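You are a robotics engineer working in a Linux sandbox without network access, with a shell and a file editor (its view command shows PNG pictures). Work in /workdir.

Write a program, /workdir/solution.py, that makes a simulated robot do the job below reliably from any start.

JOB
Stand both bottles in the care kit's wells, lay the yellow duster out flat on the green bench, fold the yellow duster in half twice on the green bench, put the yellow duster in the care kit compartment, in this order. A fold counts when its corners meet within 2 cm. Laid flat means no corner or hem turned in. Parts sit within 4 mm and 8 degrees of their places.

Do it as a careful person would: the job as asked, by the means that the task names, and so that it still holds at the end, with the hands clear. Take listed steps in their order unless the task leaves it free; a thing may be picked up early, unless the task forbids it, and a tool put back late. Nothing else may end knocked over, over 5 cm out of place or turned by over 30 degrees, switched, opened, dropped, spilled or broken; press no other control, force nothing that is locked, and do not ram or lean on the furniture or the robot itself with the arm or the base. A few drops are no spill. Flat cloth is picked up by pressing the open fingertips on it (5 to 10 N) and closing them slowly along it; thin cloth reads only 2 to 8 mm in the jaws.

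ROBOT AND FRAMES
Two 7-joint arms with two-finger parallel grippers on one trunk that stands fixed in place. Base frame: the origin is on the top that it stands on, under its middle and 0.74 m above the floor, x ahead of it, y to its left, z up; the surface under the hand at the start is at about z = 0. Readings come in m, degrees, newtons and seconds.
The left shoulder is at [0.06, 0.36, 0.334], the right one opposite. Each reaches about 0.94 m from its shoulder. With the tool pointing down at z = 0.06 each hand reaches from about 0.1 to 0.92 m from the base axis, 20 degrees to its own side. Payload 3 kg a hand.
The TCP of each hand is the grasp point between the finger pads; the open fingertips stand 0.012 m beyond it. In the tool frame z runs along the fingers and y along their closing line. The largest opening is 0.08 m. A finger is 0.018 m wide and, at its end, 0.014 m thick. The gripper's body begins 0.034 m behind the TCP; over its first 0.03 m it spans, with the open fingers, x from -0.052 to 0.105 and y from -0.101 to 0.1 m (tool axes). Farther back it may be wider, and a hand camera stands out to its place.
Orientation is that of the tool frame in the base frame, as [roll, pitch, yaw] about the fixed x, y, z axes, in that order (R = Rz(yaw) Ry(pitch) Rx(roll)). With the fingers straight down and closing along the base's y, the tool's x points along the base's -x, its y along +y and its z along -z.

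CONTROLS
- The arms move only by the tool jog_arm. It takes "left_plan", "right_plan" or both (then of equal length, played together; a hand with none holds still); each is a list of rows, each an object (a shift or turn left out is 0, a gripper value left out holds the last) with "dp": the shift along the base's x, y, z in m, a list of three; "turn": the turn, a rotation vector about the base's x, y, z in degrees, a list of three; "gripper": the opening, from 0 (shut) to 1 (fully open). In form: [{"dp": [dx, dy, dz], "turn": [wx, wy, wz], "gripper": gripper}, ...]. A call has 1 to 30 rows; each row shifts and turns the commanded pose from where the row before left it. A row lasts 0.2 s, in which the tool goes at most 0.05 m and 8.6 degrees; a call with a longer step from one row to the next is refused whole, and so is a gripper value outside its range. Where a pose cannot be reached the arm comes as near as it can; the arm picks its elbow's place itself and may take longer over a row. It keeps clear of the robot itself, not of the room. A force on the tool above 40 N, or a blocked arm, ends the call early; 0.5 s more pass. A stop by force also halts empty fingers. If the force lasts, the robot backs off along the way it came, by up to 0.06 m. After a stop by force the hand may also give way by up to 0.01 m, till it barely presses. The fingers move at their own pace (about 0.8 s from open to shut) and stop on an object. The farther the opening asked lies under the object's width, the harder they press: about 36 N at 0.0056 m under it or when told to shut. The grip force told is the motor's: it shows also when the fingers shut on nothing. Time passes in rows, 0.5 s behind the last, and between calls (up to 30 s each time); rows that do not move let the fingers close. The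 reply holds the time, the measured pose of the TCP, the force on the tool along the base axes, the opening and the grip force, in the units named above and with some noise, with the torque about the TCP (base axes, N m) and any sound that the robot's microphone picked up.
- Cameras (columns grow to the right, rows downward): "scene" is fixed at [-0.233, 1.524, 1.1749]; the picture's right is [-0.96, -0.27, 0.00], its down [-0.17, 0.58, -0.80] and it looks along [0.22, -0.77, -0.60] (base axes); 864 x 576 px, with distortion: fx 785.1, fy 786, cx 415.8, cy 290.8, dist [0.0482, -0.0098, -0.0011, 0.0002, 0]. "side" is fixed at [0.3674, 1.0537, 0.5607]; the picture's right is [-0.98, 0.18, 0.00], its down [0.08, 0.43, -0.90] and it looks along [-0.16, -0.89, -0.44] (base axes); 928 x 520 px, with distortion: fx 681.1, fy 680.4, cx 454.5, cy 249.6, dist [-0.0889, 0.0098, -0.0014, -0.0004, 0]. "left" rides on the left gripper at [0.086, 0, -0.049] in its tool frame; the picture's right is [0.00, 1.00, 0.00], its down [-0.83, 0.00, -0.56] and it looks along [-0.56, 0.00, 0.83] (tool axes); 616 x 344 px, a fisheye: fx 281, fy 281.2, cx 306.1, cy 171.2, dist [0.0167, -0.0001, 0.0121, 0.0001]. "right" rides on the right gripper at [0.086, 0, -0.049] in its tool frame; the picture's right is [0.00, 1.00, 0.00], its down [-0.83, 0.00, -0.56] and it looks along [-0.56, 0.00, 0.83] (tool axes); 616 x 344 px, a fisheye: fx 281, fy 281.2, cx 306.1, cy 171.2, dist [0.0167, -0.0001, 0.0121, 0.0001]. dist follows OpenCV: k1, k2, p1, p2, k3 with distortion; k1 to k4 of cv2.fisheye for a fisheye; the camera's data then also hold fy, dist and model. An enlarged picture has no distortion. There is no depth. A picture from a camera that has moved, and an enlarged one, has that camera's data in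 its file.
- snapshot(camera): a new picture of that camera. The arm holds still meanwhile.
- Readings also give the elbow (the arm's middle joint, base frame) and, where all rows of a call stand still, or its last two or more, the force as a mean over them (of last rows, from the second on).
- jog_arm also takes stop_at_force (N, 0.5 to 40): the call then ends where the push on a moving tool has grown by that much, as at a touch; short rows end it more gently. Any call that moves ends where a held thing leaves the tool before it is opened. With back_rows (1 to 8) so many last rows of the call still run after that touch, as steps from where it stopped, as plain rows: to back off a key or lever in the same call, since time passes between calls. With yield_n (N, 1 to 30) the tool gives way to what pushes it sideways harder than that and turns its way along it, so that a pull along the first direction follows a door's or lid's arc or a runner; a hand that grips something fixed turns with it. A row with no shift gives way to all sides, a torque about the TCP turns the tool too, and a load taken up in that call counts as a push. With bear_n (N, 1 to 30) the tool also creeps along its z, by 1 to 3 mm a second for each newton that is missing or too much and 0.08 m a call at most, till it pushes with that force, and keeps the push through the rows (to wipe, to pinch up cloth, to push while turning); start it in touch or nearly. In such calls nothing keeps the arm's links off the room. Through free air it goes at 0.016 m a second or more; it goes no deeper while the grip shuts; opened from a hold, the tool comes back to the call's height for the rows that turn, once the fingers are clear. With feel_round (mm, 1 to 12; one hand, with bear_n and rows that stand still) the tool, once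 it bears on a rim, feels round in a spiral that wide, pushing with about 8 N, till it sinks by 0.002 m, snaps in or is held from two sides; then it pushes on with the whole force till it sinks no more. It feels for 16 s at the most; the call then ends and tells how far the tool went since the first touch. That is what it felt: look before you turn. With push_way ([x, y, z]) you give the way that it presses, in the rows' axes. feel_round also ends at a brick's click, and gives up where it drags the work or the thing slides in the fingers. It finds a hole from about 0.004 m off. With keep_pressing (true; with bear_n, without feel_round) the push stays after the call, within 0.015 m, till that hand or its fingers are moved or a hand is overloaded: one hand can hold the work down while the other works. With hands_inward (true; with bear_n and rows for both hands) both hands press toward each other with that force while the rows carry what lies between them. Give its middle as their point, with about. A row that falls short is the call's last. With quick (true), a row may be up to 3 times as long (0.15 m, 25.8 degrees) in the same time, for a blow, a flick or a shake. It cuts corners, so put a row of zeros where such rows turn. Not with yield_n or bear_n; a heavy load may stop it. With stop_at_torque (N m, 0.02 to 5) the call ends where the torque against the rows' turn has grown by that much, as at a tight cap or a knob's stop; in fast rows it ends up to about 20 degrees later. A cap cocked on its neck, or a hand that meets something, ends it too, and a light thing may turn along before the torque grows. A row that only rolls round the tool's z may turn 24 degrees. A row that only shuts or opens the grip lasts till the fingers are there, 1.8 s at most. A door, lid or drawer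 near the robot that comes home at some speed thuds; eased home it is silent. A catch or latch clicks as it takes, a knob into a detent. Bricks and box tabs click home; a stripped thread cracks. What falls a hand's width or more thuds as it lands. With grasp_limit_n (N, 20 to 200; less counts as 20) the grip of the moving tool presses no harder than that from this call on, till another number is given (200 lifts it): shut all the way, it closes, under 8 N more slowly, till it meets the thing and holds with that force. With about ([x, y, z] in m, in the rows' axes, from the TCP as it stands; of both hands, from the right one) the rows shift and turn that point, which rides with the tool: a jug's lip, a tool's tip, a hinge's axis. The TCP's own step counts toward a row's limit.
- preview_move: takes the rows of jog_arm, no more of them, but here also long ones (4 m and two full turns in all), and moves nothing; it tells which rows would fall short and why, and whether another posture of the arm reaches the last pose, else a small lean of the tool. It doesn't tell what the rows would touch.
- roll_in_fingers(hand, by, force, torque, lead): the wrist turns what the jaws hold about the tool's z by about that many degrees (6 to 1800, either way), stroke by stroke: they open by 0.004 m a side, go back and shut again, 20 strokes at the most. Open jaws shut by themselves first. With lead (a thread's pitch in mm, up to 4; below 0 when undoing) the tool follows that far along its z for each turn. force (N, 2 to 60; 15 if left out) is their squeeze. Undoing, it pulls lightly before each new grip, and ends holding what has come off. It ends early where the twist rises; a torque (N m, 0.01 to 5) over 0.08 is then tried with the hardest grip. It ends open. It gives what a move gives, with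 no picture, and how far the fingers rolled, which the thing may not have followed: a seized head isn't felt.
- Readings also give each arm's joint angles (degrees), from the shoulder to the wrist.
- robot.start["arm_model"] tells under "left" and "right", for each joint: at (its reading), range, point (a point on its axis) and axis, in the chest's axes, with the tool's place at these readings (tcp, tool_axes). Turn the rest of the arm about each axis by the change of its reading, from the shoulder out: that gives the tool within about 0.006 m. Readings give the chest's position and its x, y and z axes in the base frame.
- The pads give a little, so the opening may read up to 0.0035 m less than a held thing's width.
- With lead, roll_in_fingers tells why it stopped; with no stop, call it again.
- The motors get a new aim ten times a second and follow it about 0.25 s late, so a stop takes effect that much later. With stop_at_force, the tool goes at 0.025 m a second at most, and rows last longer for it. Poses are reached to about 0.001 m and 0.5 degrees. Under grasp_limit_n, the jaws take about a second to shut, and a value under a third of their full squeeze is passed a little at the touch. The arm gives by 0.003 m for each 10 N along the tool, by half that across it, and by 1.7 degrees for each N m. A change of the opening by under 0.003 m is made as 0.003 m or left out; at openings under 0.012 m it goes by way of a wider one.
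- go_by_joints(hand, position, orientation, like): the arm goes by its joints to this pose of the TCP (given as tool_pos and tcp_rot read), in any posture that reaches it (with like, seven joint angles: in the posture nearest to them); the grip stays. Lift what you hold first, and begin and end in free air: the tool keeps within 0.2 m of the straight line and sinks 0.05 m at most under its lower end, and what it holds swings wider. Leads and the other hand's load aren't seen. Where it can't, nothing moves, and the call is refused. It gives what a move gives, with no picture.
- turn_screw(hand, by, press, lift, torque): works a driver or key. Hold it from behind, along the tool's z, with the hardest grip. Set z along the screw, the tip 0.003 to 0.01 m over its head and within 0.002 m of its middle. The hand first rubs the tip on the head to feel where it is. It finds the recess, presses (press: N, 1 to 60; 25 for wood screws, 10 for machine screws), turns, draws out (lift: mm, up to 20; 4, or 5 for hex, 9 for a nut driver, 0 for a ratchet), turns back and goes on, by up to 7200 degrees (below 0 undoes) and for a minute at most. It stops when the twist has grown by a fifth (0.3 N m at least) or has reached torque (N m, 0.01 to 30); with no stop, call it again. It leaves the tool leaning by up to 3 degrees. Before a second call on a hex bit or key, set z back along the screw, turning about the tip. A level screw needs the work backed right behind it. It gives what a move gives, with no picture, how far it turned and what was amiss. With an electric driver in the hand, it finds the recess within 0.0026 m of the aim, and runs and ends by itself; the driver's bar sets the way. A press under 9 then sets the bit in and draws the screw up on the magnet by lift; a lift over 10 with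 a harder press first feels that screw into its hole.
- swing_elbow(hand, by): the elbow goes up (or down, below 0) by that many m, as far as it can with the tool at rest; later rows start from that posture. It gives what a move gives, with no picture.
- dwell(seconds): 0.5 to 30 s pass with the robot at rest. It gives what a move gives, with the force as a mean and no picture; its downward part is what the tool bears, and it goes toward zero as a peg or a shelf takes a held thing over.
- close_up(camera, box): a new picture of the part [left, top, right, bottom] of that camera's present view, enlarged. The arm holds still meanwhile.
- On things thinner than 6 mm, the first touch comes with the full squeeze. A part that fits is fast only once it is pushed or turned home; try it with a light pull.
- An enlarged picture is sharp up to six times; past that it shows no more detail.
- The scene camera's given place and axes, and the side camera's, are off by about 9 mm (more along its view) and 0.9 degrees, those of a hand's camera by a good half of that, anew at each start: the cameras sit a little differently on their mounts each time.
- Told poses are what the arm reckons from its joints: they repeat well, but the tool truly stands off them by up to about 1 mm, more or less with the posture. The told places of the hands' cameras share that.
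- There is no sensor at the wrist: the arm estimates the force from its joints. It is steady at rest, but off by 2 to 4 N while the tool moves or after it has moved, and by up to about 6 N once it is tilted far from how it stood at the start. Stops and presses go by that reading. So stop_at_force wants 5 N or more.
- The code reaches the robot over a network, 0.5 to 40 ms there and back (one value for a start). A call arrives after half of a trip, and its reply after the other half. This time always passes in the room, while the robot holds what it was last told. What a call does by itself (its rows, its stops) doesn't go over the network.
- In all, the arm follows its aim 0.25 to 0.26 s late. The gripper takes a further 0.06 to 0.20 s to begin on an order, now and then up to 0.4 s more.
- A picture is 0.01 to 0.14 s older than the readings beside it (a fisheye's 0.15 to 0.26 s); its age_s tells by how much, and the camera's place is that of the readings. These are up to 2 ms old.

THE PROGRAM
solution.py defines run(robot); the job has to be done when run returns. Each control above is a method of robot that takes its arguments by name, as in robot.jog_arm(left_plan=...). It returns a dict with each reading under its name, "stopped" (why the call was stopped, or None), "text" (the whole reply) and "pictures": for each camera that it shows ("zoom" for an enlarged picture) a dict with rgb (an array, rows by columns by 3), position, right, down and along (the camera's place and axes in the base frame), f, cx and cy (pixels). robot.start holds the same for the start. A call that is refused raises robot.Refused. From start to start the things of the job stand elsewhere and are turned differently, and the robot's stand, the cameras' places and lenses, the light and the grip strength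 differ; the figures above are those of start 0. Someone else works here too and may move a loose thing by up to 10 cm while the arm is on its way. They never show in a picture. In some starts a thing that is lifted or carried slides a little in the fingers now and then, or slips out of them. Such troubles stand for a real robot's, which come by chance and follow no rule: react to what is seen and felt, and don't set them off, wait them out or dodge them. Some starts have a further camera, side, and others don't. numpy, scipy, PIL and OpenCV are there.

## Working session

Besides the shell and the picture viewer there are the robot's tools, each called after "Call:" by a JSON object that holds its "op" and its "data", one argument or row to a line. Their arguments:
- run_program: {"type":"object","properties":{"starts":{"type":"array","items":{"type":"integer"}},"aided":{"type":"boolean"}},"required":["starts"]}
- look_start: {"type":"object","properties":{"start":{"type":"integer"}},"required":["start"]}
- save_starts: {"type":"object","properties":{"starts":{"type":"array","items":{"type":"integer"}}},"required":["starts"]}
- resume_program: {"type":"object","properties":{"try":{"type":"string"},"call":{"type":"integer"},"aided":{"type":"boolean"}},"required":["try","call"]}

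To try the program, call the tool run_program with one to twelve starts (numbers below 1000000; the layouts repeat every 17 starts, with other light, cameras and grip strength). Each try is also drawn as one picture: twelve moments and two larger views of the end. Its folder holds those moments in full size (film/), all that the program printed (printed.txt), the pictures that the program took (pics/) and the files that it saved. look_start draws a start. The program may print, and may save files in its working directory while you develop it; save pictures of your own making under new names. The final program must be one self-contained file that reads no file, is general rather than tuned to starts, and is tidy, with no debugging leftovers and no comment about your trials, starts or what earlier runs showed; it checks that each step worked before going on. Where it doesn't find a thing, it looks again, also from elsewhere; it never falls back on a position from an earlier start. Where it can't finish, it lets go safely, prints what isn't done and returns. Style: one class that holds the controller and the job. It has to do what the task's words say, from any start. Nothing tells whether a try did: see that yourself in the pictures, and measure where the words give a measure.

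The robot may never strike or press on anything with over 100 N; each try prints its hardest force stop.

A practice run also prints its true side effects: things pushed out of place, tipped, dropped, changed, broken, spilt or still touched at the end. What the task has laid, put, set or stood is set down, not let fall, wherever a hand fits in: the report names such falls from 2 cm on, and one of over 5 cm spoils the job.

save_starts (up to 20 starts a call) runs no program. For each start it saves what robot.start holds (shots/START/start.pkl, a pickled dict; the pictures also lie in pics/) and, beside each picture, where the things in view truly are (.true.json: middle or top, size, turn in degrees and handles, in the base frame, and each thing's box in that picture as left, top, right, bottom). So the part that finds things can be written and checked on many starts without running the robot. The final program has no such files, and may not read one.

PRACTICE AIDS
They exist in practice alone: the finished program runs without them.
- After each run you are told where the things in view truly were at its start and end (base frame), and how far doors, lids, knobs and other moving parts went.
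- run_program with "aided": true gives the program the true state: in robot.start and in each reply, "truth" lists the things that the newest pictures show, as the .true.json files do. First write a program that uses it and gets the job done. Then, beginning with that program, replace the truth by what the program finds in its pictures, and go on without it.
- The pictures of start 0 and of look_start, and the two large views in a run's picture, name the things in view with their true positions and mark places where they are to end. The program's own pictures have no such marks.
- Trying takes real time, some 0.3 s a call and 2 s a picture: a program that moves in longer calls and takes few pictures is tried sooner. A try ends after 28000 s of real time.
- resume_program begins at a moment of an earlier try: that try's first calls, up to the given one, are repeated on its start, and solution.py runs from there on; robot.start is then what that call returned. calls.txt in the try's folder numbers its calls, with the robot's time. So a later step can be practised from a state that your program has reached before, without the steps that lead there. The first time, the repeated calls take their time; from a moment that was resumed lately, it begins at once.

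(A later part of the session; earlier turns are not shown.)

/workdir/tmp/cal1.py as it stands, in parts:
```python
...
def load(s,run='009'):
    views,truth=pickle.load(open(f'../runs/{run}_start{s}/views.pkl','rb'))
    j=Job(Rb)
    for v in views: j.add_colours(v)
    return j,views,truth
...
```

```bash
cd /workdir; cat dev/debug.py dev/build.sh dev/e_study.py dev/state_flat.py dev/e_fold.py dev/lg.py dev/mont.py dev/seq.py; cat src_v3/70_fold.py; cat dev/e_study_turn.py
```

```text
# ======================= development only =======================
import time, pickle
np.set_printoptions(precision=3, suppress=True, linewidth=220)
LOG = open('log.txt', 'w')
def log(*a):
    print(*a, file=LOG, flush=True)

class TimeUp(Exception): pass
class Spy:
    def __init__(self, robot):
        self.last = 0; self.r = robot; self.start = robot.start; self.Refused = robot.Refused
        self.t0 = time.time(); self.n = 0; self.truth = {}; self.note(robot.start)
        self.id = STARTS.get(tuple(robot.start['left_tool_pos']), -1)
    def note(self, s):
        for t in s.get('truth') or []:
            was = self.truth.get(t['name'])
            if was and 'duster' not in t['name'] and 'centre' in t and np.linalg.norm(np.subtract(t['centre'], was['centre'])) > 0.003:
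                log('RES MOVED', t['name'], was['centre'], t['centre'], t.get('tilt'))
            self.truth[t['name']] = t
            if t['name'] == 'yellow duster' and t['own_corners'] != getattr(self, 'last', 0) and s.get('pictures'):
                self.last = t['own_corners']
                C = np.array(t['own_corners'])
                log('   truth', t['own_corners'], 'open', t['lies_open'], 'top', t['top_z'], 'sides', np.linalg.norm(C - np.roll(C, -1, 0), axis=1))
    def __getattr__(self, name):
        f = getattr(self.r, name)
        def call(**kw):
            s = f(**kw); self.n += 1
            head = f"  #{self.n} {name} rt={time.time()-self.t0:.0f} t={s.get('clock')}"
            if name == 'jog_arm':
                extra = [l for l in s['text'].split('\n') if not l.startswith(('clock', 'left_', 'right_', 'chest', 'left joints', 'right joints', 'stop'))]
                for h in HANDS:
                    if h + '_plan' in kw:
                        head += f" | {h[0]}{len(kw[h+'_plan'])} {s[h+'_tool_pos']} F={s[h+'_wrist_force']} o={s[h+'_opening']} g={s[h+'_finger_force']}"
                if s['stopped'] or extra: head += f"\n  !! {s['stopped']} {extra} q={s['left_joint angles']} {s['right_joint angles']}"
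            log(head); self.note(s)
            return s
        return call

LIMIT = 1700
def note(self, what, poses=None, cost=0):
    duster = self.duster
    if time.time() - self.robot.t0 > LIMIT and what in ('hang', 'tips', 'hem', 'corners', 'frame'): raise TimeUp
    self.count = getattr(self, 'count', 0) + 1
    v = duster['view']; mid = duster['middle']; cell = 0.001; o = mid - 0.24
    im = np.clip(top_view(v, v['rgb'], o, (480, 480), cell, 0.002), 0, 255).astype(np.uint8)[..., ::-1].copy()
    px = lambda p: tuple(int(round(t)) for t in ((np.asarray(p)[:2] - o) / cell)[::-1])
    T = self.robot.truth.get('yellow duster')
    if T:
        for c in T['own_corners']: cv2.circle(im, px(c), 5, (0, 0, 255), 1, cv2.LINE_AA)
    for h, p in (poses or {}).items():
        u = heading(p[3] + 90) * p[6] / 2
        cv2.line(im, px(p[:2] - u), px(p[:2] + u), (255, 0, 0) if h == LEFT else (255, 0, 255), 2, cv2.LINE_AA)
    cv2.putText(im, f"{self.robot.id}.{self.count} {what} a={duster['area']:.2f} T={T['lies_open'] if T else '-'}", (3, 470), 0, 0.8, (255, 255, 255), 2, cv2.LINE_AA)
    cv2.imwrite(f'n{self.count:02d}.jpg', im)
    log('RES note', self.count, what, round(cost, 1), round(duster['area'], 3), T['lies_open'] if T else '', 'call', self.robot.n, 'rt', round(time.time() - self.robot.t0))
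    keep = {k: v[k] for k in v if k not in ('red', 'blue', 'light', 'bench', 'yellow', 'smooth')}
    pickle.dump(dict(view=keep, truth=T, kit=self.kit, bottles=self.bottles, walls=self.walls, room=None if self.room is None else self.room.astype(np.float16), err=self.camera_error, bench=self.bench_colour, aim=self.aim, call=self.robot.n), open(f'n{self.count:02d}.pkl', 'wb'))
Job.note = note

def peek(j, tag, forward, save=True):
    if not getattr(j, 'peeking', False): return
    j.move({h: j.aim[h] for h in HANDS}, {'rows': 1})
    j.peeks = getattr(j, 'peeks', 0) + 1
    out = []
    for h in HANDS:
        p = j.measured(h)
        if p[2] > 0.299 and j.rests(h): continue
        v = j.picture(h, p[:3] - [0, 0, 0.012], 280)
        if save: cv2.imwrite(f'p{j.peeks:03d}{h[0]}_{tag}.jpg', cv2.resize(v['rgb'][..., ::-1], (480, round(480 * v['rgb'].shape[0] / v['rgb'].shape[1])), interpolation=cv2.INTER_AREA))
        C = np.array(j.robot.truth['yellow duster']['own_corners'])
        text = h[0] + f" o={j.state[h+'_opening']}"
        for k in range(4):
            d = C[k] - p[:3]
            if np.linalg.norm(d) < 0.1: text += f" c{k}({1000*d[:2]@forward:.0f},{1000*d[:2]@across(forward):.0f},{1000*d[2]+12:.0f})"
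        out.append(text)
    log('RES peek', j.peeks, tag, ' | '.join(out))
Job.peek = peek

def report(j, what, variant=''):
    C = np.array(j.robot.truth['yellow duster']['own_corners'])
    D = np.linalg.norm(C[:, None] - C, axis=2) * 1000
    log('RES RESULT', what, variant, 'd01 d23 d12 d30 d02 d13', np.round([D[0, 1], D[2, 3], D[1, 2], D[3, 0], D[0, 2], D[1, 3]]), j.duster['size'], round(j.duster['fill'], 2))
    j.note(what)
    return C

def glance(j, tag):
    if not getattr(j, 'peeking', False): return
    j.peeks = getattr(j, 'peeks', 0) + 1
    hands = [h for h in HANDS if not j.rests(h)]
    mid = np.mean([j.aim[h][:3] for h in hands], axis=0); mid[2] = mid[2] / 2 + 0.01
    for cam in ('scene',):
        if not hasattr(j, 'fixed'):
            j.fixed = j.robot.snapshot(camera=cam)['pictures'][cam]
        c = j.fixed
        p = pixels_of(dict(c, place=np.array(c['position']), axes=np.array([c['right'], c['down'], c['along']]).T), mid)
        r = 0.2 * c['f'] / np.linalg.norm(mid - c['position'])
        p = np.clip(p, r + 1, np.array(c['rgb'].shape[1::-1]) - r - 1)
        v = j.robot.close_up(camera=cam, box=[int(p[0] - r), int(p[1] - 0.75 * r), int(p[0] + r), int(p[1] + 0.75 * r)])['pictures']['zoom']
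        cv2.imwrite(f'g{j.peeks:03d}_{tag}.jpg', cv2.resize(v['rgb'][..., ::-1], (480, 360), interpolation=cv2.INTER_AREA))
    log('RES glance', j.peeks, tag, j.robot.truth['yellow duster']['own_corners'], [j.state[h + '_opening'] for h in hands], [j.aim[h][:3] for h in hands])
Job.glance = glance
#!/bin/bash
# build.sh [experiment.py ...]
cd /workdir
if [ -z "$1" ]; then cat src/*.py > solution.py; else cat $(ls src/*.py | grep -v 99_) dev/starts.py dev/debug.py "$@" > solution.py; fi
python3 -c "import ast;ast.parse(open('solution.py').read())" && wc -l solution.py

def side(j, tag, save=True, hands=(RIGHT,), width=260, z=0.01):
    j.peeks = getattr(j, 'peeks', 0) + 1
    j.move({h: j.aim[h] for h in hands}, {'rows': 1})
    for hand in hands:
        p = j.measured(hand); q = p[:3].copy(); q[2] = max(q[2] - 0.04, z)
        v = j.picture(hand, q, width)
        if save: cv2.imwrite(f'g{j.peeks:03d}{hand[0]}_{tag}.jpg', v['rgb'][..., ::-1])
    C = np.array(j.robot.truth['yellow duster']['own_corners'])
    D = np.linalg.norm(C[:, None] - C, axis=2).max()
    log('RES side', tag, np.round((C - [p[0], p[1], 0]) * 1000).astype(int).tolist(), round(D * 1000), p[:3], [j.state[h + '_opening'] for h in HANDS], round(time.time() - j.robot.t0))
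    return C
Job.glance = lambda j, tag: side(j, tag, hands=[h for h in HANDS if not j.rests(h)][-1:], save=tag in ('laid', 'flap', 'wiped'))

def run(robot):
    j = resumed(robot)
    j.V = dict(short=(0.07, 0.07), aside=(0.014, 0.021), z=0.045, wipes=(0.5,), anchor=0.024, prefer=lambda f: 0)
    d = j.see_duster(); log('RES quad', d['quad'], j.robot.truth['yellow duster']['own_corners'])
    f1 = j.fold(d, 1); d = j.see_duster(); C = report(j, 'F1', f1); log('RES C', C, d['quad'])
    f2 = j.fold(d, 2); d = j.see_duster(); C = report(j, 'F2', f2); log('RES C', C, d['quad'])
    pose = pose_of(d['middle'], 0.014, bearing(f2) - 90, opening=0.078)
    _, _, legs = j.plan_tracks([(0, [np.array([pose, changed(pose, z=0.13)])], [0])], steady=True)
    (h,) = legs[0]
    j.travel(j.above(legs[0], 0.04))
    j.pinch(legs[0], 0.02); side(j, 'pinched', hands=[h])
    j.move(*shut(legs[1:]), step=0.015); side(j, 'up', hands=[h], width=330); glance(j, 'up')
    p = j.aim[h]
    j.move({h: changed(p, z=0.075)}, {h: changed(p, p[:2] - f2 * 0.03, z=0.05)}, {h: changed(p, p[:2], z=0.03)}, step=0.012); side(j, 'down', hands=[h], width=330)
    pressed = j.press({h: j.aim[h]}, 0.015, 0.001)
    j.move(*({h: changed(pressed[h], opening=o)} for o in (0.02, 0.04, 0.06, 0.078)), {'rows': 2}); side(j, 'open', hands=[h], width=330)
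    j.move({h: changed(j.aim[h], z=0.1)})
    d = j.see_duster(); report(j, 'PUT')

def resumed(robot):
    import zlib, base64
    S = pickle.loads(zlib.decompress(base64.b64decode("eJzt3Xts1PYdAHBffOHCqwHGJlZVON2qEVWCwR4VZW1/KRf1Nk5JV9aqEe0a8nDwsctduEdDUsBmI4QMdzxiCmWbhLRHB5uCtqGCtIo7dRpjtKPiUQGClkunlkG1EVZWAoTc/Dgnvjv7bN/ZR5Z+v3+g+Pz9fT8/+/ezfXckNuPcceEQJsZarpLFf+CLcOwXAtHWto559U3BEDmvNeqP+BpCoYYOjp1SHyKbgoFwJBRtinC9HFsqZnKsK9AspfRyXqyLczsauW5uKVfpdXjxLo4qZUubIx1tpNCkpGUh17NJWouzjke42traJUk+xH+8WIRr7HHP6u678MqW4Cnkrqh+c88L/bHHJp3pvXG6Oc7xq1lXYzAS8ZNhTujy9A7S7w+2VwR9/grpdY5yUi6hG9REuRMl/ML0Hve0Pbt//H5Nyd/Q1fDN95ZsT8SEch4U6ez39M18aSPHfq6d8kXIirag3xem9MtNun7iavXxt9DuK49dfmb7PzLLRdnS9ga/P8xRJeyEcFODvyHE7wHqnvR9QM3I3gPusgnrd7g3+y8hbiOfRT1IzXWX/fm/lc9vefPDmPgS31lnS4hU6V3N0f1dIhJdoNzRa9R29OKj+zEICAgICAgICAgICAgICAgICAgICAgICAgICAiIz3g4ksmElfWSqWAUr7mSyUELSruSGZFQrCxPJocsMIhMY8B6A4FhjUHYZCgna56Gy4yB8jOIgfTlLENZlDZuOJU1h9PX0bmMpHGDSKsZz20kR9c5TBiIUXYtrRWeRSj6gJsw6ERasy3ZddUnb7kZI72ZToxOLGTCUDQj9I3RSUGbMUabIX1jZNCFITdqOBRzhTZgMKlc3JwhN8P06gsRT+W6TBj4aDOHESORn5EY/dG4UW7OkCdv1tVbLeRkQlgY1qqaHi6ThjzTTRpyMwOH4OjuQSYMxRXTvGFwPBQGYcSQu06bMIjRZsiIIR+xaRulb8jNaBOGI22jdELRNWMGI+biRgxHVjNDh7l8VnDpG4RKM0OHuXygGzBozWa6MajoZE5DrZmhw0OeS8isMaSy/zRjWLEjchkO7Wb6oeikCUOaWAYJcYbg5g1FM/0YGB07M0YCMzzk0ughfSOzz4pmBoIZ6aMZQxgQwwQ/1Yl8jEGjR2B65DLyKgiGbYbhYwGMohgEGIYNBMaYMmgwDBsWEXfbsOoSlcug7Tcs24wcBm2/Yd1maBsIDMMGAcaYMqx6AweGNUYxzldgGDcMf/kCRlEMg9/jgjGODI137XeKYCTQ+DDihJUGfdcMJo9rsGkjj/OYaSOPT6LaBrqLBg1GVhBgFGjELTXUTxrjxUhYepzfPWMwj/cSpr+/svT6UYzvyMaLYd2HAzD+X4zxMneJIhh0EQzLiM+AQYMBBhhggDESlhFggAEGGGCAAQYYYIABBhhggAEGGGCAAQYYYIAxNo3x8ru1d/H3d8EAAwwwwAADDDDAAAMMMMAAAwwwwAADDDDAAAMMMMAAAwwwwACjeIZ0VyNbjWHpf+FtNQakO9/YajDSX8rbaQi1XTYbwrMKcJuNwVQZOw3xqT20vUZCKIPsNeJFMBihDGGvIZYpt9WQSrtsNYaKZuAFGFuJmzr3OBks0Bg6ijkYTPsPry/FZMORtyEnIa31roKNkYffzXYksS9PeydrM4XSg3Kd/IzM3MzNGRT24oiRlW7EyHoAauZ9YRICm9pYOj8jnpmr8iQdokCD0TPiwjnEYiMzmRGMhLQK5WfoJmPCEI0Yec0rveRhpUHYZ+A2G8LZ0CEb5TkMeuwbmGy4csyrQg35iZ65DG1C9xgcLJaBUgZukZFxPcww8pq7WUbGDfbSDEd+8yrLyMiVjEFLjTkZ69MMrEDDdeOjZDI7UZy7hPyIxvzGIy7naNzoMN2gCzM07r0mFi2XS+dnjLwt0bq/W5qB8jJGHoapZTCFGyONtN6LxpUGUZiBDWNPrLqoYcinkEINjY0RDEI2yi0wVP4yIWG1oZIpGYy02mWPMWC5QWclDCkN3Ir37dmGUBXZbCRFI26vwSgMhxWGSkJCMBL2GgMKA7PnGBSuhEYM2qihdmIcVnxYw9YUbqie4JXGtMIN1QsuwxtZH03zNwi1lLi1BlI3iLFvpD/cWtVgDBmqTaVIb0yoZHwqTAV9Q61pKgbSEp3ZCcLLeEaaWqi/Bxy+fXLpc3Gd3pyVCsSzamZGycW+G+//ZvLjV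Y87pRcc2ZsghXgQztrw0QLMuRhDB35brVtbO+b8ZO0Ao7aiupCqEBAQEBAQEBAQEOMuuAjXyOJkKMSt5SpZp59siXCUk3J5sS6OmtjNLeUqvQ7vBH5heo97/rWdNyb7fHWxy7df+xO5eS6alDi2iOrsjH34s2llXf8MxahE/wPvTNmAPqn76eq9x56LidVLQ74VVK6qO4+0X/Avuy9273defvb1c02xv59ftGuf/1GEn/2qp7bmaVS1uOrtP4Y70ZrP33lq1+yNYtUoW9pIBpooodtUdXZtnF+4hy1p+QbXs0l6Dadm1NbWLhE+doj/eDG+TI97SlXoocPYi88evrmst0qoTHnVqy3jc7derzi8/Fedh52v7qiSeoE3+Fq1+uCStm/hEfrXFx9efx79bnbXx08d6kPd/8Z+cXz+WZQ+Eouq5J9emtnn6e88gLR6I9eVshNIyJ7Zdyb2dTFOZdR9QLVulHU2NbSGFaMu/FTWFgz7Ir5gQGW05D26UG+Pzlrv/MuWBe39qHqz/9Ltvb9HNRumPrmfexflng1C/bV867nu+z7+4KElManPA2ho77WTNY1V0lxyNgfbtTonNJ6XvP/Op9EraPtb9Ldja2vQI7Untj0/3J+iG/zBwIocreVseYelqkm0o4XzVK3aKq5gS5pW80vh+1/lYze/1MEvkS1i8LtIWFrVK44G32NfWG1znZJZcTJY7zr+xW1I2ux7Y8zBqh9+8NdN8nKq563BZtLPsa4WX5giO0iO35YVZH2Y86BjL3wTrfnXNhYPrWjkauocNVSJF+/movKONjKswrbf6b5+/sz6U2jf8qeXztnzXuzWupVvRHpPmxq0ZSOD1vC1Z+Y/uPd7xgbtYCN97tGOK6mRXo6EQXDfMjpocnZqzJhUNZGmXhmLQ/b2ynU3z3/pBPVLxXBF2RJfM+edypZGQtEIJR2XgYZWvt3UDtLvD7ZXNEfDETLEsROayEAkRHLf5yo96FzdtMaak//xoP2HXzx64OE6D/ouv3xt7xDJupqCoQAZCguJYu7xnS8/efFbzXwHyhZ85fLqd0dz01bHDgklr+3zIKo38sbKdbek1f2rT9/55PUnPLGD3iOvXf35HzJa9x+L/2hGYJdKcZLfpmBbfSe/5Yz0EjuZnxD1md3TrmBr70l2ot9HhuuDbWSA72Lqu6podN7/AJbjrvU=")))
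    spy = Spy(robot); spy.id = S['id']
    spy.start = dict(robot.start, pictures={h: dict(c, rgb=np.zeros(c['rgb'], np.uint8)) for h, c in S['cams'].items()})
    spy.start['arm_model'] = {'left': {'at': [22.17, 18.28, 5.32, 100.55, -1.9, 61.29, 28.18], 'range': [[-164.0, 164.0], [-99.0, 99.0], [-164.0, 164.0], [6.0, 174.0], [-164.0, 164.0], [-33.0, 179.0], [-209.0, 119.0]], 'point': [[0.06, 0.36, 0.0], [0.06, 0.36, 0.0], [0.1518, 0.3226, 0.3001], [0.2211, 0.2861, 0.2743], [0.5543, 0.111, 0.162], [0.5543, 0.111, 0.162], [0.6318, 0.0696, 0.0549]], 'axis': [[0.0, 0.0, -1.0], [0.3773, 0.9261, 0.0], [-0.2904, 0.1183, -0.9495], [0.4572, 0.8889, -0.0291], [-0.7732, 0.4135, 0.4809], [0.4716, 0.8818, 0.0], [0.0005, -0.0002, 1.0]], 'slides': [False, False, False, False, False, False, False], 'tcp': [0.6318, 0.0696, -0.0451], 'tool_axes': [[-1.0, -0.0008, 0.0005], [-0.0008, 1.0, 0.0002], [-0.0005, 0.0002, -1.0]]}, 'right': {'at': [-20.44, -32.16, 3.33, 159.14, 2.16, 53.04, -19.03], 'range': [[-164.0, 164.0], [-99.0, 99.0], [-164.0, 164.0], [6.0, 174.0], [-164.0, 164.0], [-33.0, 179.0], [-209.0, 119.0]], 'point': [[0.06, -0.36, 0.0], [0.06, -0.36, 0.0], [-0.0976, -0.3012, 0.2675], [-0.0306, -0.3211, 0.3114], [0.3074, -0.4338, 0.1461], [0.3074, -0.4338, 0.1461], [0.3905, -0.4624, 0.039]], 'axis': [[0.0, 0.0, 1.0], [0.3493, 0.937, 0.0], [-0.4988, 0.1859, 0.8465], [0.3026, 0.9526, -0.0309], [0.7553, -0.2595, -0.6019], [0.3243, 0.946, -0.0009], [-0.001, -0.0005, -1.0]], 'slides': [False, False, False, False, False, False, False], 'tcp': [0.3904, -0.4625, -0.061], 'tool_axes': [[-1.0, -0.0019, 0.001], [-0.0019, 1.0, -0.0005], [-0.001, -0.0005, -1.0]]}}
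    j = Job(spy)
    j.kit, j.bottles, j.walls, j.camera_error, j.bench_colour, j.aim = S['kit'], S['bottles'], S['walls'], S['err'], S['bench'], S['aim']
    j.free = np.unpackbits(S['free'])[:450 * 800].reshape(450, 800) > 0
    j.room = cv2.distanceTransform(j.free.astype(np.uint8), cv2.DIST_L2, 5) * MAP_CELL
    j.duster_place = np.mean(S['truth']['own_corners'], axis=0)[:2]
    return j
import random
def finish(j, d, rng):
    j.V = V = dict(delta=(rng.choice([0, 0.005, 0.01]), rng.choice([0, 0.005])), w=(0.044, rng.choice([0.044, 0.056]), rng.choice([0.05, 0.06])), side=rng.choice([0.018, 0.028]), mode=rng.choice(['corner', 'edge']))
    log('RES V', V)
    j.peeking = True
    j.fold(d, (90, 270), 1, [0.01] * 4); d = j.see_duster(); C = report(j, 'F1', V['delta'][0])[:, :2]
    D = np.sort(np.linalg.norm(C[:, None] - C, axis=2), axis=1)[:, 1]
    if not (0.11 < d['size'][0] < 0.2 and d['size'][1] > 0.25) or D.max() > 0.03: return False
    asides = []
    for k, p in enumerate(d['frame']):
        near = C[np.linalg.norm(C - p, axis=1) < 0.06]
        short = min((d['frame'][(k + 1) % 4] - p, d['frame'][k - 1] - p), key=np.linalg.norm)
        asides.append(V['side'] if not len(near) else 0.011 + ((near - p) @ unit(short)).max())
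    j.fold(d, (0, 180), 2, asides); d = j.see_duster(); C = report(j, 'F2', (V['delta'][1], V['w'][1], V['side']))
    if not d['size'][1] < 0.21 or np.ptp(C[:, :2], axis=0).max() > 0.04: return False
    j.put_away(d, int(np.argmin(np.linalg.norm(d['frame'] - C[:, :2].mean(axis=0), axis=1))), V['mode'])
    d = j.see_duster(); report(j, 'PUT', (V['mode'], V['w'][2]))
    return True

def run(robot):
    j = Job(Spy(robot))
    rng = random.Random(j.robot.id + 200)
    j.survey()
    for name in BOTTLES:
        try: j.stow_bottle(name)
        except Trouble as t: log('RES trouble', t)
    while time.time() - j.robot.t0 < LIMIT:
        try:
            j.peeking = False
            d = j.lay_flat()
            j.note('FLAT')
            if finish(j, d, rng): break
        except TimeUp:
            break
        except Trouble as t:
            log('RES trouble', t)
            j.drop_cloth()
            j.raise_elbows()
import sys,re,glob
pat=sys.argv[2] if len(sys.argv)>2 else 'RES|!!'
for f in sorted(glob.glob(sys.argv[1]+'/log.txt')):
    print('===',f.split('/')[1])
    for l in open(f):
        if 'changed by as much' in l: continue
        if re.search(pat,l):
            l=l.rstrip().replace('; the commanded pose is now the measured one','').replace(' (the readings are from after the stop)','').replace('out of reach, approached as far as the arm can','OOR').replace('the force on the tool passed its limit at','F>').replace('array','').replace('stopped in ','')
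            l=re.sub(r'\s+',' ',l)
            print(l[:int(sys.argv[3]) if len(sys.argv)>3 else 220])
import sys, glob, cv2, numpy as np, os
def mont(files, out='/workdir/tmp/a.png', cols=3, w=520, h=None, labels=None):
    ims = []
    for i, f in enumerate(files):
        im = cv2.imread(f) if isinstance(f, str) else f
        s = w / im.shape[1]
        if h: s = min(s, h / im.shape[0])
        im = cv2.resize(im, None, fx=s, fy=s, interpolation=cv2.INTER_AREA if s < 1 else cv2.INTER_CUBIC)
        lab = labels[i] if labels else ((f.split('/')[-3] if 'runs' in f and f.count('/') >= 3 else f.split('/')[-2])[-12:] + ' ' + os.path.basename(f)[:-4] if isinstance(f, str) else '')
        cv2.putText(im, lab, (3, 14), 0, 0.45, (255, 255, 255), 1, cv2.LINE_AA)
        ims.append(im)
    rows = []
    for i in range(0, len(ims), cols):
        r = ims[i:i + cols]; H = max(m.shape[0] for m in r)
        row = np.zeros((H, w * cols, 3), np.uint8)
        for j, m in enumerate(r): row[:m.shape[0], j * w:j * w + m.shape[1]] = m[:, :w]
        rows.append(row)
    cv2.imwrite(out, np.vstack(rows))
if __name__ == '__main__':
    a = sys.argv[1:]
    cols, w = int(a[0]), int(a[1])
    mont([f for g in a[2:] for f in sorted(glob.glob(g))], cols=cols, w=w, h=w)
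import sys,re,glob
for f in sorted(glob.glob(sys.argv[1]+'/log.txt'),key=lambda f:int(re.search(r'start(\d+)',f)[1])):
    out=[]
    for l in open(f):
        w=l.split()
        if l.startswith('RES note'): out.append(f"{w[3][:4]}:{w[6] if w[6]!='call' else w[5]}")
        elif l.startswith('RES trouble'): 
            t='!'+' '.join(w[2:])[:40]
            if not out or out[-1]!=t: out.append(t)
        elif 'left the tool' in l: out.append('SLIP')
    print(f.split('/')[1][4:],' '.join(out)[:int(sys.argv[2]) if len(sys.argv)>2 else 420])

    # ------------------------------------------------------------------ folding the duster

    def lay_down(self, legs, forward):
        """Trails doubled cloth down along the legs, and tips the pinched crease forward out of the jaws."""
        self.glance('hanging')
        if self.move(*legs[:2], step=0.02):
            self.glance('touching')
        if self.move(*legs[2:], {'rows': 1}, step=0.02):
            self.glance('laid')
            poses = {hand: self.aim[hand] for hand in legs[-1]}
            self.move(*({hand: changed(pose, xy=pose[:2] + forward * ahead, opening=opening) for hand, pose in poses.items()}
                        for ahead, opening in ((0.008, 0.02), (0.018, 0.04), (0.028, 0.056))), {'rows': 2},
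                      {**{hand: changed(pose, xy=pose[:2] + forward * 0.04, z=pose[2] + 0.003, opening=0.056) for hand, pose in poses.items()}, 'step': 0.01})
            self.glance('opened')
        self.drop_cloth()

    @staticmethod
    def gliding_path(end, forward, length, ground):
        """A path on which cloth that hangs this long touches the ground on the move and is drawn out."""
        travel = 1.25 * length + 0.05
        return [raised(end - forward * back, 0.012 + z) for back, z in (
            (travel, length + 0.05), (travel, length + 0.02 + ground), (travel - 0.04, length - 0.01 + ground),
            (0.42 * travel, length / 2 + ground), (0.025, ground + 0.012), (0, ground + 0.004))]

    def fold(self, duster, layers):
        """Lifts the duster along its middle, so that its halves hang side by side, and lays them down as one."""
        frame, ways, courses = duster['frame'], [], []
        width, bias = self.V['w'][layers - 1], self.V['bias'][layers - 1]
        for turns in range(4):
            corners = np.roll(frame, turns, axis=0)
            ends = (corners[0] + corners[1]) / 2, (corners[2] + corners[3]) / 2
            ahead, length = unit(corners[1] - corners[0]), np.linalg.norm(corners[1] - corners[0])
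            crease = ends[1] - ends[0]
            if length < np.linalg.norm(crease) - 0.05:
                continue
            inset = unit(crease) * self.V['inset'][layers - 1]
            points = [ends[0] + inset, ends[1] - inset] if self.V['hands'][layers - 1] == 2 else [np.mean(ends, axis=0)]
            poses = [pose_of(point - bias * ahead, 0.014, bearing(ahead) - 90, opening=width) for point in points]
            for angle in range(0, 360, 90):
                forward, turn = heading(angle), wrapped(angle - bearing(ahead))
                if abs(turn) < 120:
                    size = np.abs(forward) * (length / 2 + 0.06) + np.abs(across(forward)) * np.linalg.norm(crease)
                    middle = self.place_for(size, (0.4, 0.04))
                    hanging = (length - width) / 2
                    path = self.gliding_path(middle + forward * (length / 4 - width / 2), forward, hanging, 2 * layers * LAYER)
                    apart = np.linalg.norm(points[0] - points[-1]) if len(points) > 1 else None
                    ways.append((abs(turn) / 60, self.carry_tracks(poses, turn, path, apart), [0] * len(poses)))
                    courses.append((middle, forward))
        cost, index, legs = self.plan_tracks(ways)
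        self.note('fold', legs[0], cost)
        self.hover(legs[1])
        if self.pinch(legs[0], 0.016) and self.glance('pinched') is None and self.move(*shut(legs[1:3]), step=self.V['lift']) and self.glance('lifted') is None and self.move(*shut(legs[3:5]), step=0.025):
            self.glance('up')
            self.duster_place, forward = courses[index]
            if len(legs[0]) > 1:
                self.lay_down(self.stretched(shut(legs[5:]), np.linalg.norm(self.aim[LEFT][:2] - self.aim[RIGHT][:2]) + 0.02), forward)
            else:
                self.lay_down(shut(legs[5:]), forward)
        self.drop_cloth()
        return forward

    # ------------------------------------------------------------------ putting the duster away

    def put_away(self, duster, toward):
        """Lifts the folded duster by its last crease, which faces this way, and trails it into the compartment."""
        frame, middle, ways, courses = duster['frame'], self.on_kit(COMPARTMENT_MIDDLE), [], []
        width, inset = self.V['w'][2], self.V['inset'][2]
        edge = max((frame + np.roll(frame, 1, axis=0)) / 2, key=lambda point: point @ toward)
        inward, half = unit(duster['middle'] - edge), np.linalg.norm(duster['middle'] - edge)
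        pose = pose_of(edge + (inset + width / 2) * inward, 0.014, bearing(inward) - 90, opening=width)
        for angle in self.kit[2] + np.array([0, 90, 180, 270]):
            forward, turn = heading(angle), wrapped(angle - bearing(-inward))
            end, hang = middle + forward * (half - inset - width + 0.005), 2 * half - inset - width + 0.008
            path = [raised(end - forward * back, z) for back, z in (
                (hang, hang + 0.17), (hang + 0.01, hang + 0.03), (hang / 2, hang / 2 + 0.035))]
            path += self.landing(end, forward, 0, 4, 0.015)
            ways.append((abs(turn) / 200, self.carry_tracks([pose], turn, path, None), [0]))
            courses.append(forward)
        cost, index, legs = self.plan_tracks(ways)
        forward = courses[index]
        self.note('away', legs[0], cost)
        self.hover(legs[1])
        if self.pinch(legs[0], 0.025) and self.move(*shut(legs[1:3]), step=0.02):
            self.glance('lifted')
            self.move(*shut(legs[3:6]), step=0.03)
            self.duster_place = middle
            self.glance('over')
            if self.move(*shut(legs[6:-3]), step=0.02):
                self.set_down(legs[-3:], forward)
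        self.drop_cloth()

def variant():
    import os, re
    return int(re.search(r'(\d+)_start', os.getcwd()).group(1)) if re.search(r'(\d+)_start', os.getcwd()) else 0

def side(j, tag, save=True, hands=(RIGHT,), width=150, z=None):
    j.peeks = getattr(j, 'peeks', 0) + 1
    j.move({h: j.aim[h] for h in HANDS}, {'rows': 1})
    for hand in hands:
        p = j.measured(hand); q = p[:3].copy(); q[2] = q[2] - 0.012 if z is None else z
        v = j.picture(hand, q, width)
        if save: cv2.imwrite(f'g{j.peeks:03d}{hand[0]}_{tag}.jpg', v['rgb'][..., ::-1])
    p = j.measured(RIGHT)
    C = np.array(j.robot.truth['yellow duster']['own_corners'])
    D = np.linalg.norm(C[:, None] - C, axis=2).max()
    log('RES side', tag, np.round((C - [p[0], p[1], 0]) * 1000).astype(int).tolist(), round(D * 1000), p[:3], [j.state[h + '_opening'] for h in HANDS], round(time.time() - j.robot.t0))
    return C

def run(robot):
    j = resumed(robot); j.peeking = False
    V = [dict(w=0.048, inset=0.008, roll=0), dict(w=0.048, inset=0.003, roll=2), dict(w=0.022, inset=-0.001, roll=6)][0]
    log('RES variant', V)
    d = j.see_duster()
    C = np.array(j.robot.truth['yellow duster']['own_corners'])
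    O = d['outline']; f = d['frame']; y1 = np.sort(f[:, 1])[2:].mean()
    far, near = C[C[:, 0] < 0.4], C[C[:, 0] > 0.4]
    log('RES corners', near, far, f)
    F = np.array([-1.0, 0]); w = V['w']
    band = O[(O[:, 1] > y1 - 0.035) & (O[:, 1] < y1 - 0.01)]
    ends = {RIGHT: np.array([near[:, 0].max() + 0.001, near[:, 1].max() + 0.011]), LEFT: np.array([band[:, 0].max() - 0.001, y1 - 0.024])}
    goal = {RIGHT: np.array([far[:, 0].mean(), far[:, 1].mean() + 0.011]), LEFT: np.array([band[:, 0].min() + 0.002, y1 - 0.024])}
    up = {h: pose_of(ends[h] + F * (w / 2 + V['inset']), 0.014, -90 * SIDE[h], -18, 0, w) for h in HANDS}
    poses = {h: tipped(p, -F, V['roll']) for h, p in up.items()}
    j.travel(j.above(poses, 0.05))
    pressed = j.press(poses, 0.016, 0.002)
    def closing(share):
        return {h: changed(p, xy=p[:2] + F * w / 2 * share, opening=w * (1 - share)) for h, p in pressed.items()}
    j.move(closing(0.25), closing(0.5), closing(0.7), closing(1), {'rows': 2})
    up = {h: changed(p, xy=p[:2] + F * w / 2) for h, p in up.items()}
    def at(dx, z, tip, opening=0.0):
        return {h: tipped(changed(p, xy=goal[h] + F * dx, z=z, opening=opening), F, tip) for h, p in up.items()}
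    j.move(at(-0.255, 0.05, 0), step=0.012)
    j.move(at(-0.22, 0.09, 0), at(-0.16, 0.11, -15), at(-0.11, 0.085, -22), at(-0.08, 0.055, -25), at(-0.076, 0.045, -25), step=0.025)
    j.move(at(-0.07, 0.045, -25, 0.018), at(-0.062, 0.043, -20, 0.03), {'rows': 1}, at(-0.07, 0.1, -20, 0.03))
    C = side(j, 'up', hands=HANDS, width=160, z=0.01)
    tipx = max(C[0, 0], C[3, 0])
    for y in (C[0, 1] + 0.025, y1 - 0.035):
        def spread(opening, z):
            roll = np.degrees(np.arcsin(0.0008 / (opening + 0.014)))
            return {RIGHT: tipped(pose_of((tipx + 0.03 - opening / 2, y), z, 90, 0, 0, opening), F, -roll)}
        j.travel(spread(0.008, 0.05))
        z = j.press(spread(0.008, 0.03), 0.016, 0.002)[RIGHT][2]
        side(j, 'anchor', width=200)
        for part in ((0.016, 0.024, 0.032), (0.04, 0.048), (0.056, 0.064), (0.072, 0.08)):
            j.move(*(spread(o, z) for o in part), {'rows': 1})
            log('RES force', [(j.state[h + '_wrist_force'], j.state[h + '_torque']) for h in HANDS])
            side(j, 'wipe', width=260)
        j.move(spread(0.08, 0.05))
    j.duster_place = np.array([0.33, 0.035])
    j.see_duster()
    report(j, 'F2')
```

```bash
cd /workdir; python3 dev/lg.py 'runs/055_start*' 'RES|!!|touch' 230 | head -50; ls runs/055_start13 | head -30
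```

```text
=== 055_start13
RES quad [[ 0.238 -0.098]
RES note 1 fold 1.6 1.103 1.0 call 3 rt 5
touch {'left': np.float64(0.0025), 'right': np.float64(0.0021)}
RES pinch {'left': (0.0023, 45.3, ([ 0.543, 0.184, -1.751, 10. , 0.048])), 'right': (0.0023, 44.9, ([ 0.254, 0.185, -0.428, 10. , 0.048]))}
RES side lifted [[300, 8, 22], [-14, 10, 24], [-19, -246, 3], [290, -250, 1]] 408 [0.254 0.153 0.05 ] [0.0023, 0.0023] 47
RES side laid [[295, 13, 18], [-14, 10, 19], [-18, -66, 3], [291, -70, 1]] 323 [ 0.253 -0.027 0.045] [0.0023, 0.0023] 66
RES side opened [[299, 24, 6], [-14, 19, 7], [-17, -52, 3], [292, -56, 1]] 325 [ 0.252 -0.041 0.045] [0.0301, 0.0304] 77
RES side flap [[266, -50, 6], [-47, -56, 7], [-50, -126, 3], [259, -130, 1]] 325 [0.285 0.033 0.053] [0.0085, 0.0087] 91
touch {'left': np.float64(0.0033), 'right': np.float64(0.0024)}
RES side wiped [[258, -43, 10], [-41, -42, 4], [-50, -91, 3], [259, -96, 1]] 312 [ 0.285 -0.001 0.016] [0.08, 0.08] 134
RES RESULT F1 [-0.019 -1. ] d01 d23 d12 d30 d02 d13 [299. 309. 56. 55. 312. 306.] [0.161 0.319] 0.97
RES note 2 F1 0 0.552 0.51 call 41 rt 146
RES C [[ 0.543 -0.043 0.01 ]
RES note 3 fold 23.0 0.552 0.51 call 41 rt 147
 !! None ['right hand OOR: row 2 (row 2: the arm would meet the other arm; short by 0.003 m and 0.0 degrees)'] q=[1.4, 38.2, 33.3, 127.2, 50.4, 8.6, -113.3] [31.9, 32.2, 0.9, 123.5, -17.4, 30.9, -42.1]
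touch {'right': np.float64(0.013), 'left': np.float64(0.0035)}
RES pinch {'right': (0.0, 31.1, ([ 0.514, -0.076, 90.181, 10. , 0.048])), 'left': (0.0039, 45.0, ([ 0.515, 0.037, -90.357, -30. , 0.048]))}
RES RESULT F2 [-1. 0.002] d01 d23 d12 d30 d02 d13 [301. 316. 55. 52. 315. 309.] [0.161 0.327] 0.91
RES note 4 F2 0 0.533 0.49 call 57 rt 201
RES C [[ 0.542 -0.03 0.025]
touch {'right': np.float64(0.0022)}
RES pinch {'right': (0.0037, 45.1, ([ 0.393, -0.015, 89.911, 10. , 0.078]))}
RES side pinched [[117, -2, 5], [-117, -22, 4], [-126, -76, 3], [127, -64, 1]] 254 [ 0.393 -0.014 0.016] [0.0798, 0.0037] 236
RES side up [[46, -14, 1], [-40, -22, 7], [-39, -79, 3], [27, -80, 1]] 107 [ 0.393 -0.015 0.13 ] [0.0798, 0.0037] 250
RES side down [[49, -10, 4], [-73, -57, 17], [-70, -74, 4], [38, -77, 1]] 136 [ 0.394 -0.015 0.03 ] [0.0798, 0.0037] 272
touch {'right': np.float64(0.0086)}
RES side open [[83, -16, 4], [-104, -56, 14], [-99, -80, 1], [63, -80, 1]] 193 [ 0.393 -0.015 0.02 ] [0.0798, 0.0773] 300
RES RESULT PUT d01 d23 d12 d30 d02 d13 [192. 162. 24. 68. 193. 168.] [0.157 0.197] 0.83
RES note 5 PUT 0 0.284 0.27 call 83 rt 311
calls.txt
film
film.png
g002r_laid.jpg
g004r_flap.jpg
g005r_wiped.jpg
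g006r_pinched.jpg
g007r_up.jpg
g008r_down.jpg
g009r_open.jpg
log.txt
n01.jpg
n01.pkl
n02.jpg
n02.pkl
n03.jpg
n03.pkl
n04.jpg
n04.pkl
n05.jpg
n05.pkl
pics
printed.txt
solution.py
```

```bash
cd /workdir; sed -n '/^def run(robot)/,$p' runs/050_start13/solution.py; python3 dev/lg.py 'runs/050_start*' 'RES|!!|touch' 230 | head -30
```

```text
def run(robot):
    j = resumed(robot); j.peeking = False
    V = [dict(w=0.034, inset=-0.001, roll=5), dict(w=0.034, inset=0.003, roll=0), dict(w=0.022, inset=-0.001, roll=6)][(variant() - 50) % 3]
    log('RES variant', V)
    d = j.see_duster()
    C = np.array(j.robot.truth['yellow duster']['own_corners'])
    O = d['outline']; f = d['frame']; y1 = np.sort(f[:, 1])[2:].mean()
    far, near = C[C[:, 0] < 0.4], C[C[:, 0] > 0.4]
    log('RES corners', near, far, f)
    F = np.array([-1.0, 0]); w = V['w']
    band = O[(O[:, 1] > y1 - 0.035) & (O[:, 1] < y1 - 0.01)]
    ends = {RIGHT: np.array([near[:, 0].max() + 0.001, near[:, 1].max() + 0.011]), LEFT: np.array([band[:, 0].max() - 0.001, y1 - 0.018])}
    goal = {RIGHT: np.array([far[:, 0].mean(), far[:, 1].mean() + 0.011]), LEFT: np.array([band[:, 0].min() + 0.002, y1 - 0.018])}
    up = {h: pose_of(ends[h] + F * (w / 2 + V['inset']), 0.014, -90 * SIDE[h], -18, 0, w) for h in HANDS}
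    poses = {h: tipped(p, -F, V['roll']) for h, p in up.items()}
    j.travel(j.above(poses, 0.05))
    pressed = j.press(poses, 0.016, 0.002)
    side(j, 'pressed')
    j.move({h: changed(p, opening=w / 2) for h, p in pressed.items()}, {'rows': 1})
    side(j, 'half')
    j.move({h: changed(p, opening=0) for h, p in pressed.items()}, {'rows': 2})
    side(j, 'pinched', hands=HANDS)
    def at(share, z, tip, dx=0.0, opening=0.0):
        return {h: tipped(changed(p, xy=p[:2] + (goal[h] - p[:2]) * share + F * dx, z=z, opening=opening), F, tip) for h, p in up.items()}
    j.move(at(0.03, 0.05, 0), step=0.012)
    side(j, 'lifted', hands=HANDS)
    j.move(at(0.15, 0.1, 0), at(0.4, 0.125, -15), at(0.7, 0.1, -22), at(1, 0.05, -22, -0.035), at(1, 0.036, -22, -0.028), step=0.025)
    side(j, 'laid', hands=HANDS)
    j.move(at(1, 0.036, -22, -0.02, 0.02), {'rows': 2})
    side(j, 'opened', hands=HANDS)
    j.move(at(1, 0.033, -15, 0.0, 0.04), step=0.008)
    side(j, 'sweep1')
    j.move(at(1, 0.033, -15, 0.03, 0.04), step=0.008)
    side(j, 'sweep2', hands=HANDS, width=220)
    j.move(at(0.9, 0.12, 0, 0, 0.04))
    j.duster_place = np.array([0.33, 0.035])
    j.see_duster()
    report(j, 'F2')
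=== 050_start13
RES variant {'w': 0.034, 'inset': -0.001, 'roll': 5}
RES corners [[ 0.56 -0.038 0.001]
touch {'left': np.float64(0.003), 'right': np.float64(0.0033)}
RES side pressed [[15, -11, 1], [-303, -12, 1], [-304, -15, 5], [11, -16, 1]] 319 [ 0.545 -0.027 0.017] [0.034, 0.0343] 41
RES side half [[9, -10, 0], [-299, -15, 1], [-296, -22, 5], [6, -5, 2]] 308 [ 0.545 -0.027 0.016] [0.0166, 0.017] 53
RES side pinched [[7, -11, 0], [-297, -14, 1], [-289, -25, 3], [0, -3, 2]] 304 [ 0.545 -0.027 0.017] [0.0035, 0.0035] 74
RES side lifted [[26, -5, 18], [-286, -13, 1], [-276, -28, 3], [1, -2, 36]] 313 [ 0.535 -0.028 0.05 ] [0.0023, 0.0018] 85
RES side laid [[60, 23, 26], [-20, -13, 1], [-10, -27, 3], [-5, -3, 23]] 91 [ 0.269 -0.029 0.036] [0.0023, 0.0018] 113
RES side opened [[68, 25, 25], [-12, -11, 1], [-3, -26, 1], [-9, -1, 16]] 91 [ 0.261 -0.03 0.036] [0.0202, 0.0198] 124
RES side sweep1 [[89, 28, 25], [9, -13, 1], [19, -28, 1], [-10, -10, 13]] 107 [ 0.24 -0.03 0.033] [0.0403, 0.0398] 141
RES side sweep2 [[118, 28, 26], [38, -13, 1], [48, -28, 1], [18, -10, 12]] 108 [ 0.211 -0.03 0.033] [0.0403, 0.0398] 153
 !! None ["left hand OOR: row 1 (row 1: the arm would meet the robot's body; short by 0.02 m and 0.0 degrees)"] q=[-72.4, 17.1, 101.9, 173.7, -36.3, 1.5, -25.0] [37.2, -2.8, 26.4, 162.9, 70.1, 9.7, -94.8]
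RES RESULT F2 d01 d23 d12 d30 d02 d13 [ 94. 38. 18. 109. 94. 25.] [0.167 0.174] 0.93
RES note 1 F2 0 0.301 0.28 call 44 rt 173
```

```bash
cd /workdir; cat dev/mkstate.py | cut -c1-260; tail -5 runs/054_start13/calls.txt | cut -c1-200; ls runs/054_start13/*.pkl; python3 - <<'E'
import pickle,numpy as np
np.set_printoptions(precision=3,suppress=True)
k=pickle.load(open('tmp/kits.pkl','rb'))
print(type(k))
for a in (k.items() if isinstance(k,dict) else enumerate(k)): print(a)
E
```

```text
# mkstate.py runs/013_start13/n09.pkl -> dev/state.py
import sys,pickle,zlib,base64,numpy as np
f=sys.argv[1]; d=pickle.load(open(f,'rb')); sid=int(f.split('start')[1].split('/')[0])
st=pickle.load(open(f'/workdir/shots/{sid}/start.pkl','rb'))
cams={h:{k:(v if k!='rgb' else v.shape) for k,v in st['pictures'][h].items()} for h in ('left','right')}
S=dict(kit=d['kit'],bottles=d['bottles'],walls=d['walls'],free=np.packbits(d['room']>0),err=d['err'],bench=d['bench'],aim=d['aim'],cams=cams,id=sid,truth=d['truth'])
b=base64.b64encode(zlib.compress(pickle.dumps(S))).decode()
open('/workdir/dev/state.py','w').write(f'''
def resumed(robot):
    import zlib, base64
    S = pickle.loads(zlib.decompress(base64.b64decode("{b}")))
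    spy = Spy(robot); spy.id = S['id']
    spy.start = dict(robot.start, pictures={{h: dict(c, rgb=np.zeros(c['rgb'], np.uint8)) for h, c in S['cams'].items()}})
    spy.start['arm_model'] = {st['arm_model']!r}
    j = Job(spy)
    j.kit, j.bottles, j.walls, j.camera_error, j.bench_colour, j.aim = S['kit'], S['bottles'], S['walls'], S['err'], S['bench'], S['aim']
    j.free = np.unpackbits(S['free'])[:450 * 800].reshape(450, 800) > 0
    j.room = cv2.distanceTransform(j.free.astype(np.uint8), cv2.DIST_L2, 5) * MAP_CELL
    j.duster_place = np.mean(S['truth']['own_corners'], axis=0)[:2]
    return j
''')
print('call',d['call'],len(b))
262 419.4 s jog_arm
263 420.4 s jog_arm
264 423.1 s go_by_joints
265 425.1 s go_by_joints
266 425.1 s close_up
runs/054_start13/n01.pkl
<class 'dict'>
(0, (0.361, -0.444, 8.0))
(1, (0.456, -0.476, 3.0))
(2, (0.326, -0.388, 113.0))
(3, (0.281, -0.355, -6.0))
(4, (0.275, -0.436, 83.0))
(5, (0.27, -0.375, -98.0))
(6, (0.294, -0.37, 178.0))
(7, (0.307, -0.325, -65.0))
(8, (0.303, -0.425, 30.0))
(9, (0.295, -0.39, -106.0))
(10, (0.299, -0.427, -75.0))
(11, (0.335, -0.44, 150.0))
(12, (0.292, -0.364, -88.0))
(13, (0.302, -0.543, -167.0))
(14, (0.315, -0.371, 115.0))
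(15, (0.435, -0.181, -95.0))
(16, (0.282, -0.379, 58.0))
```

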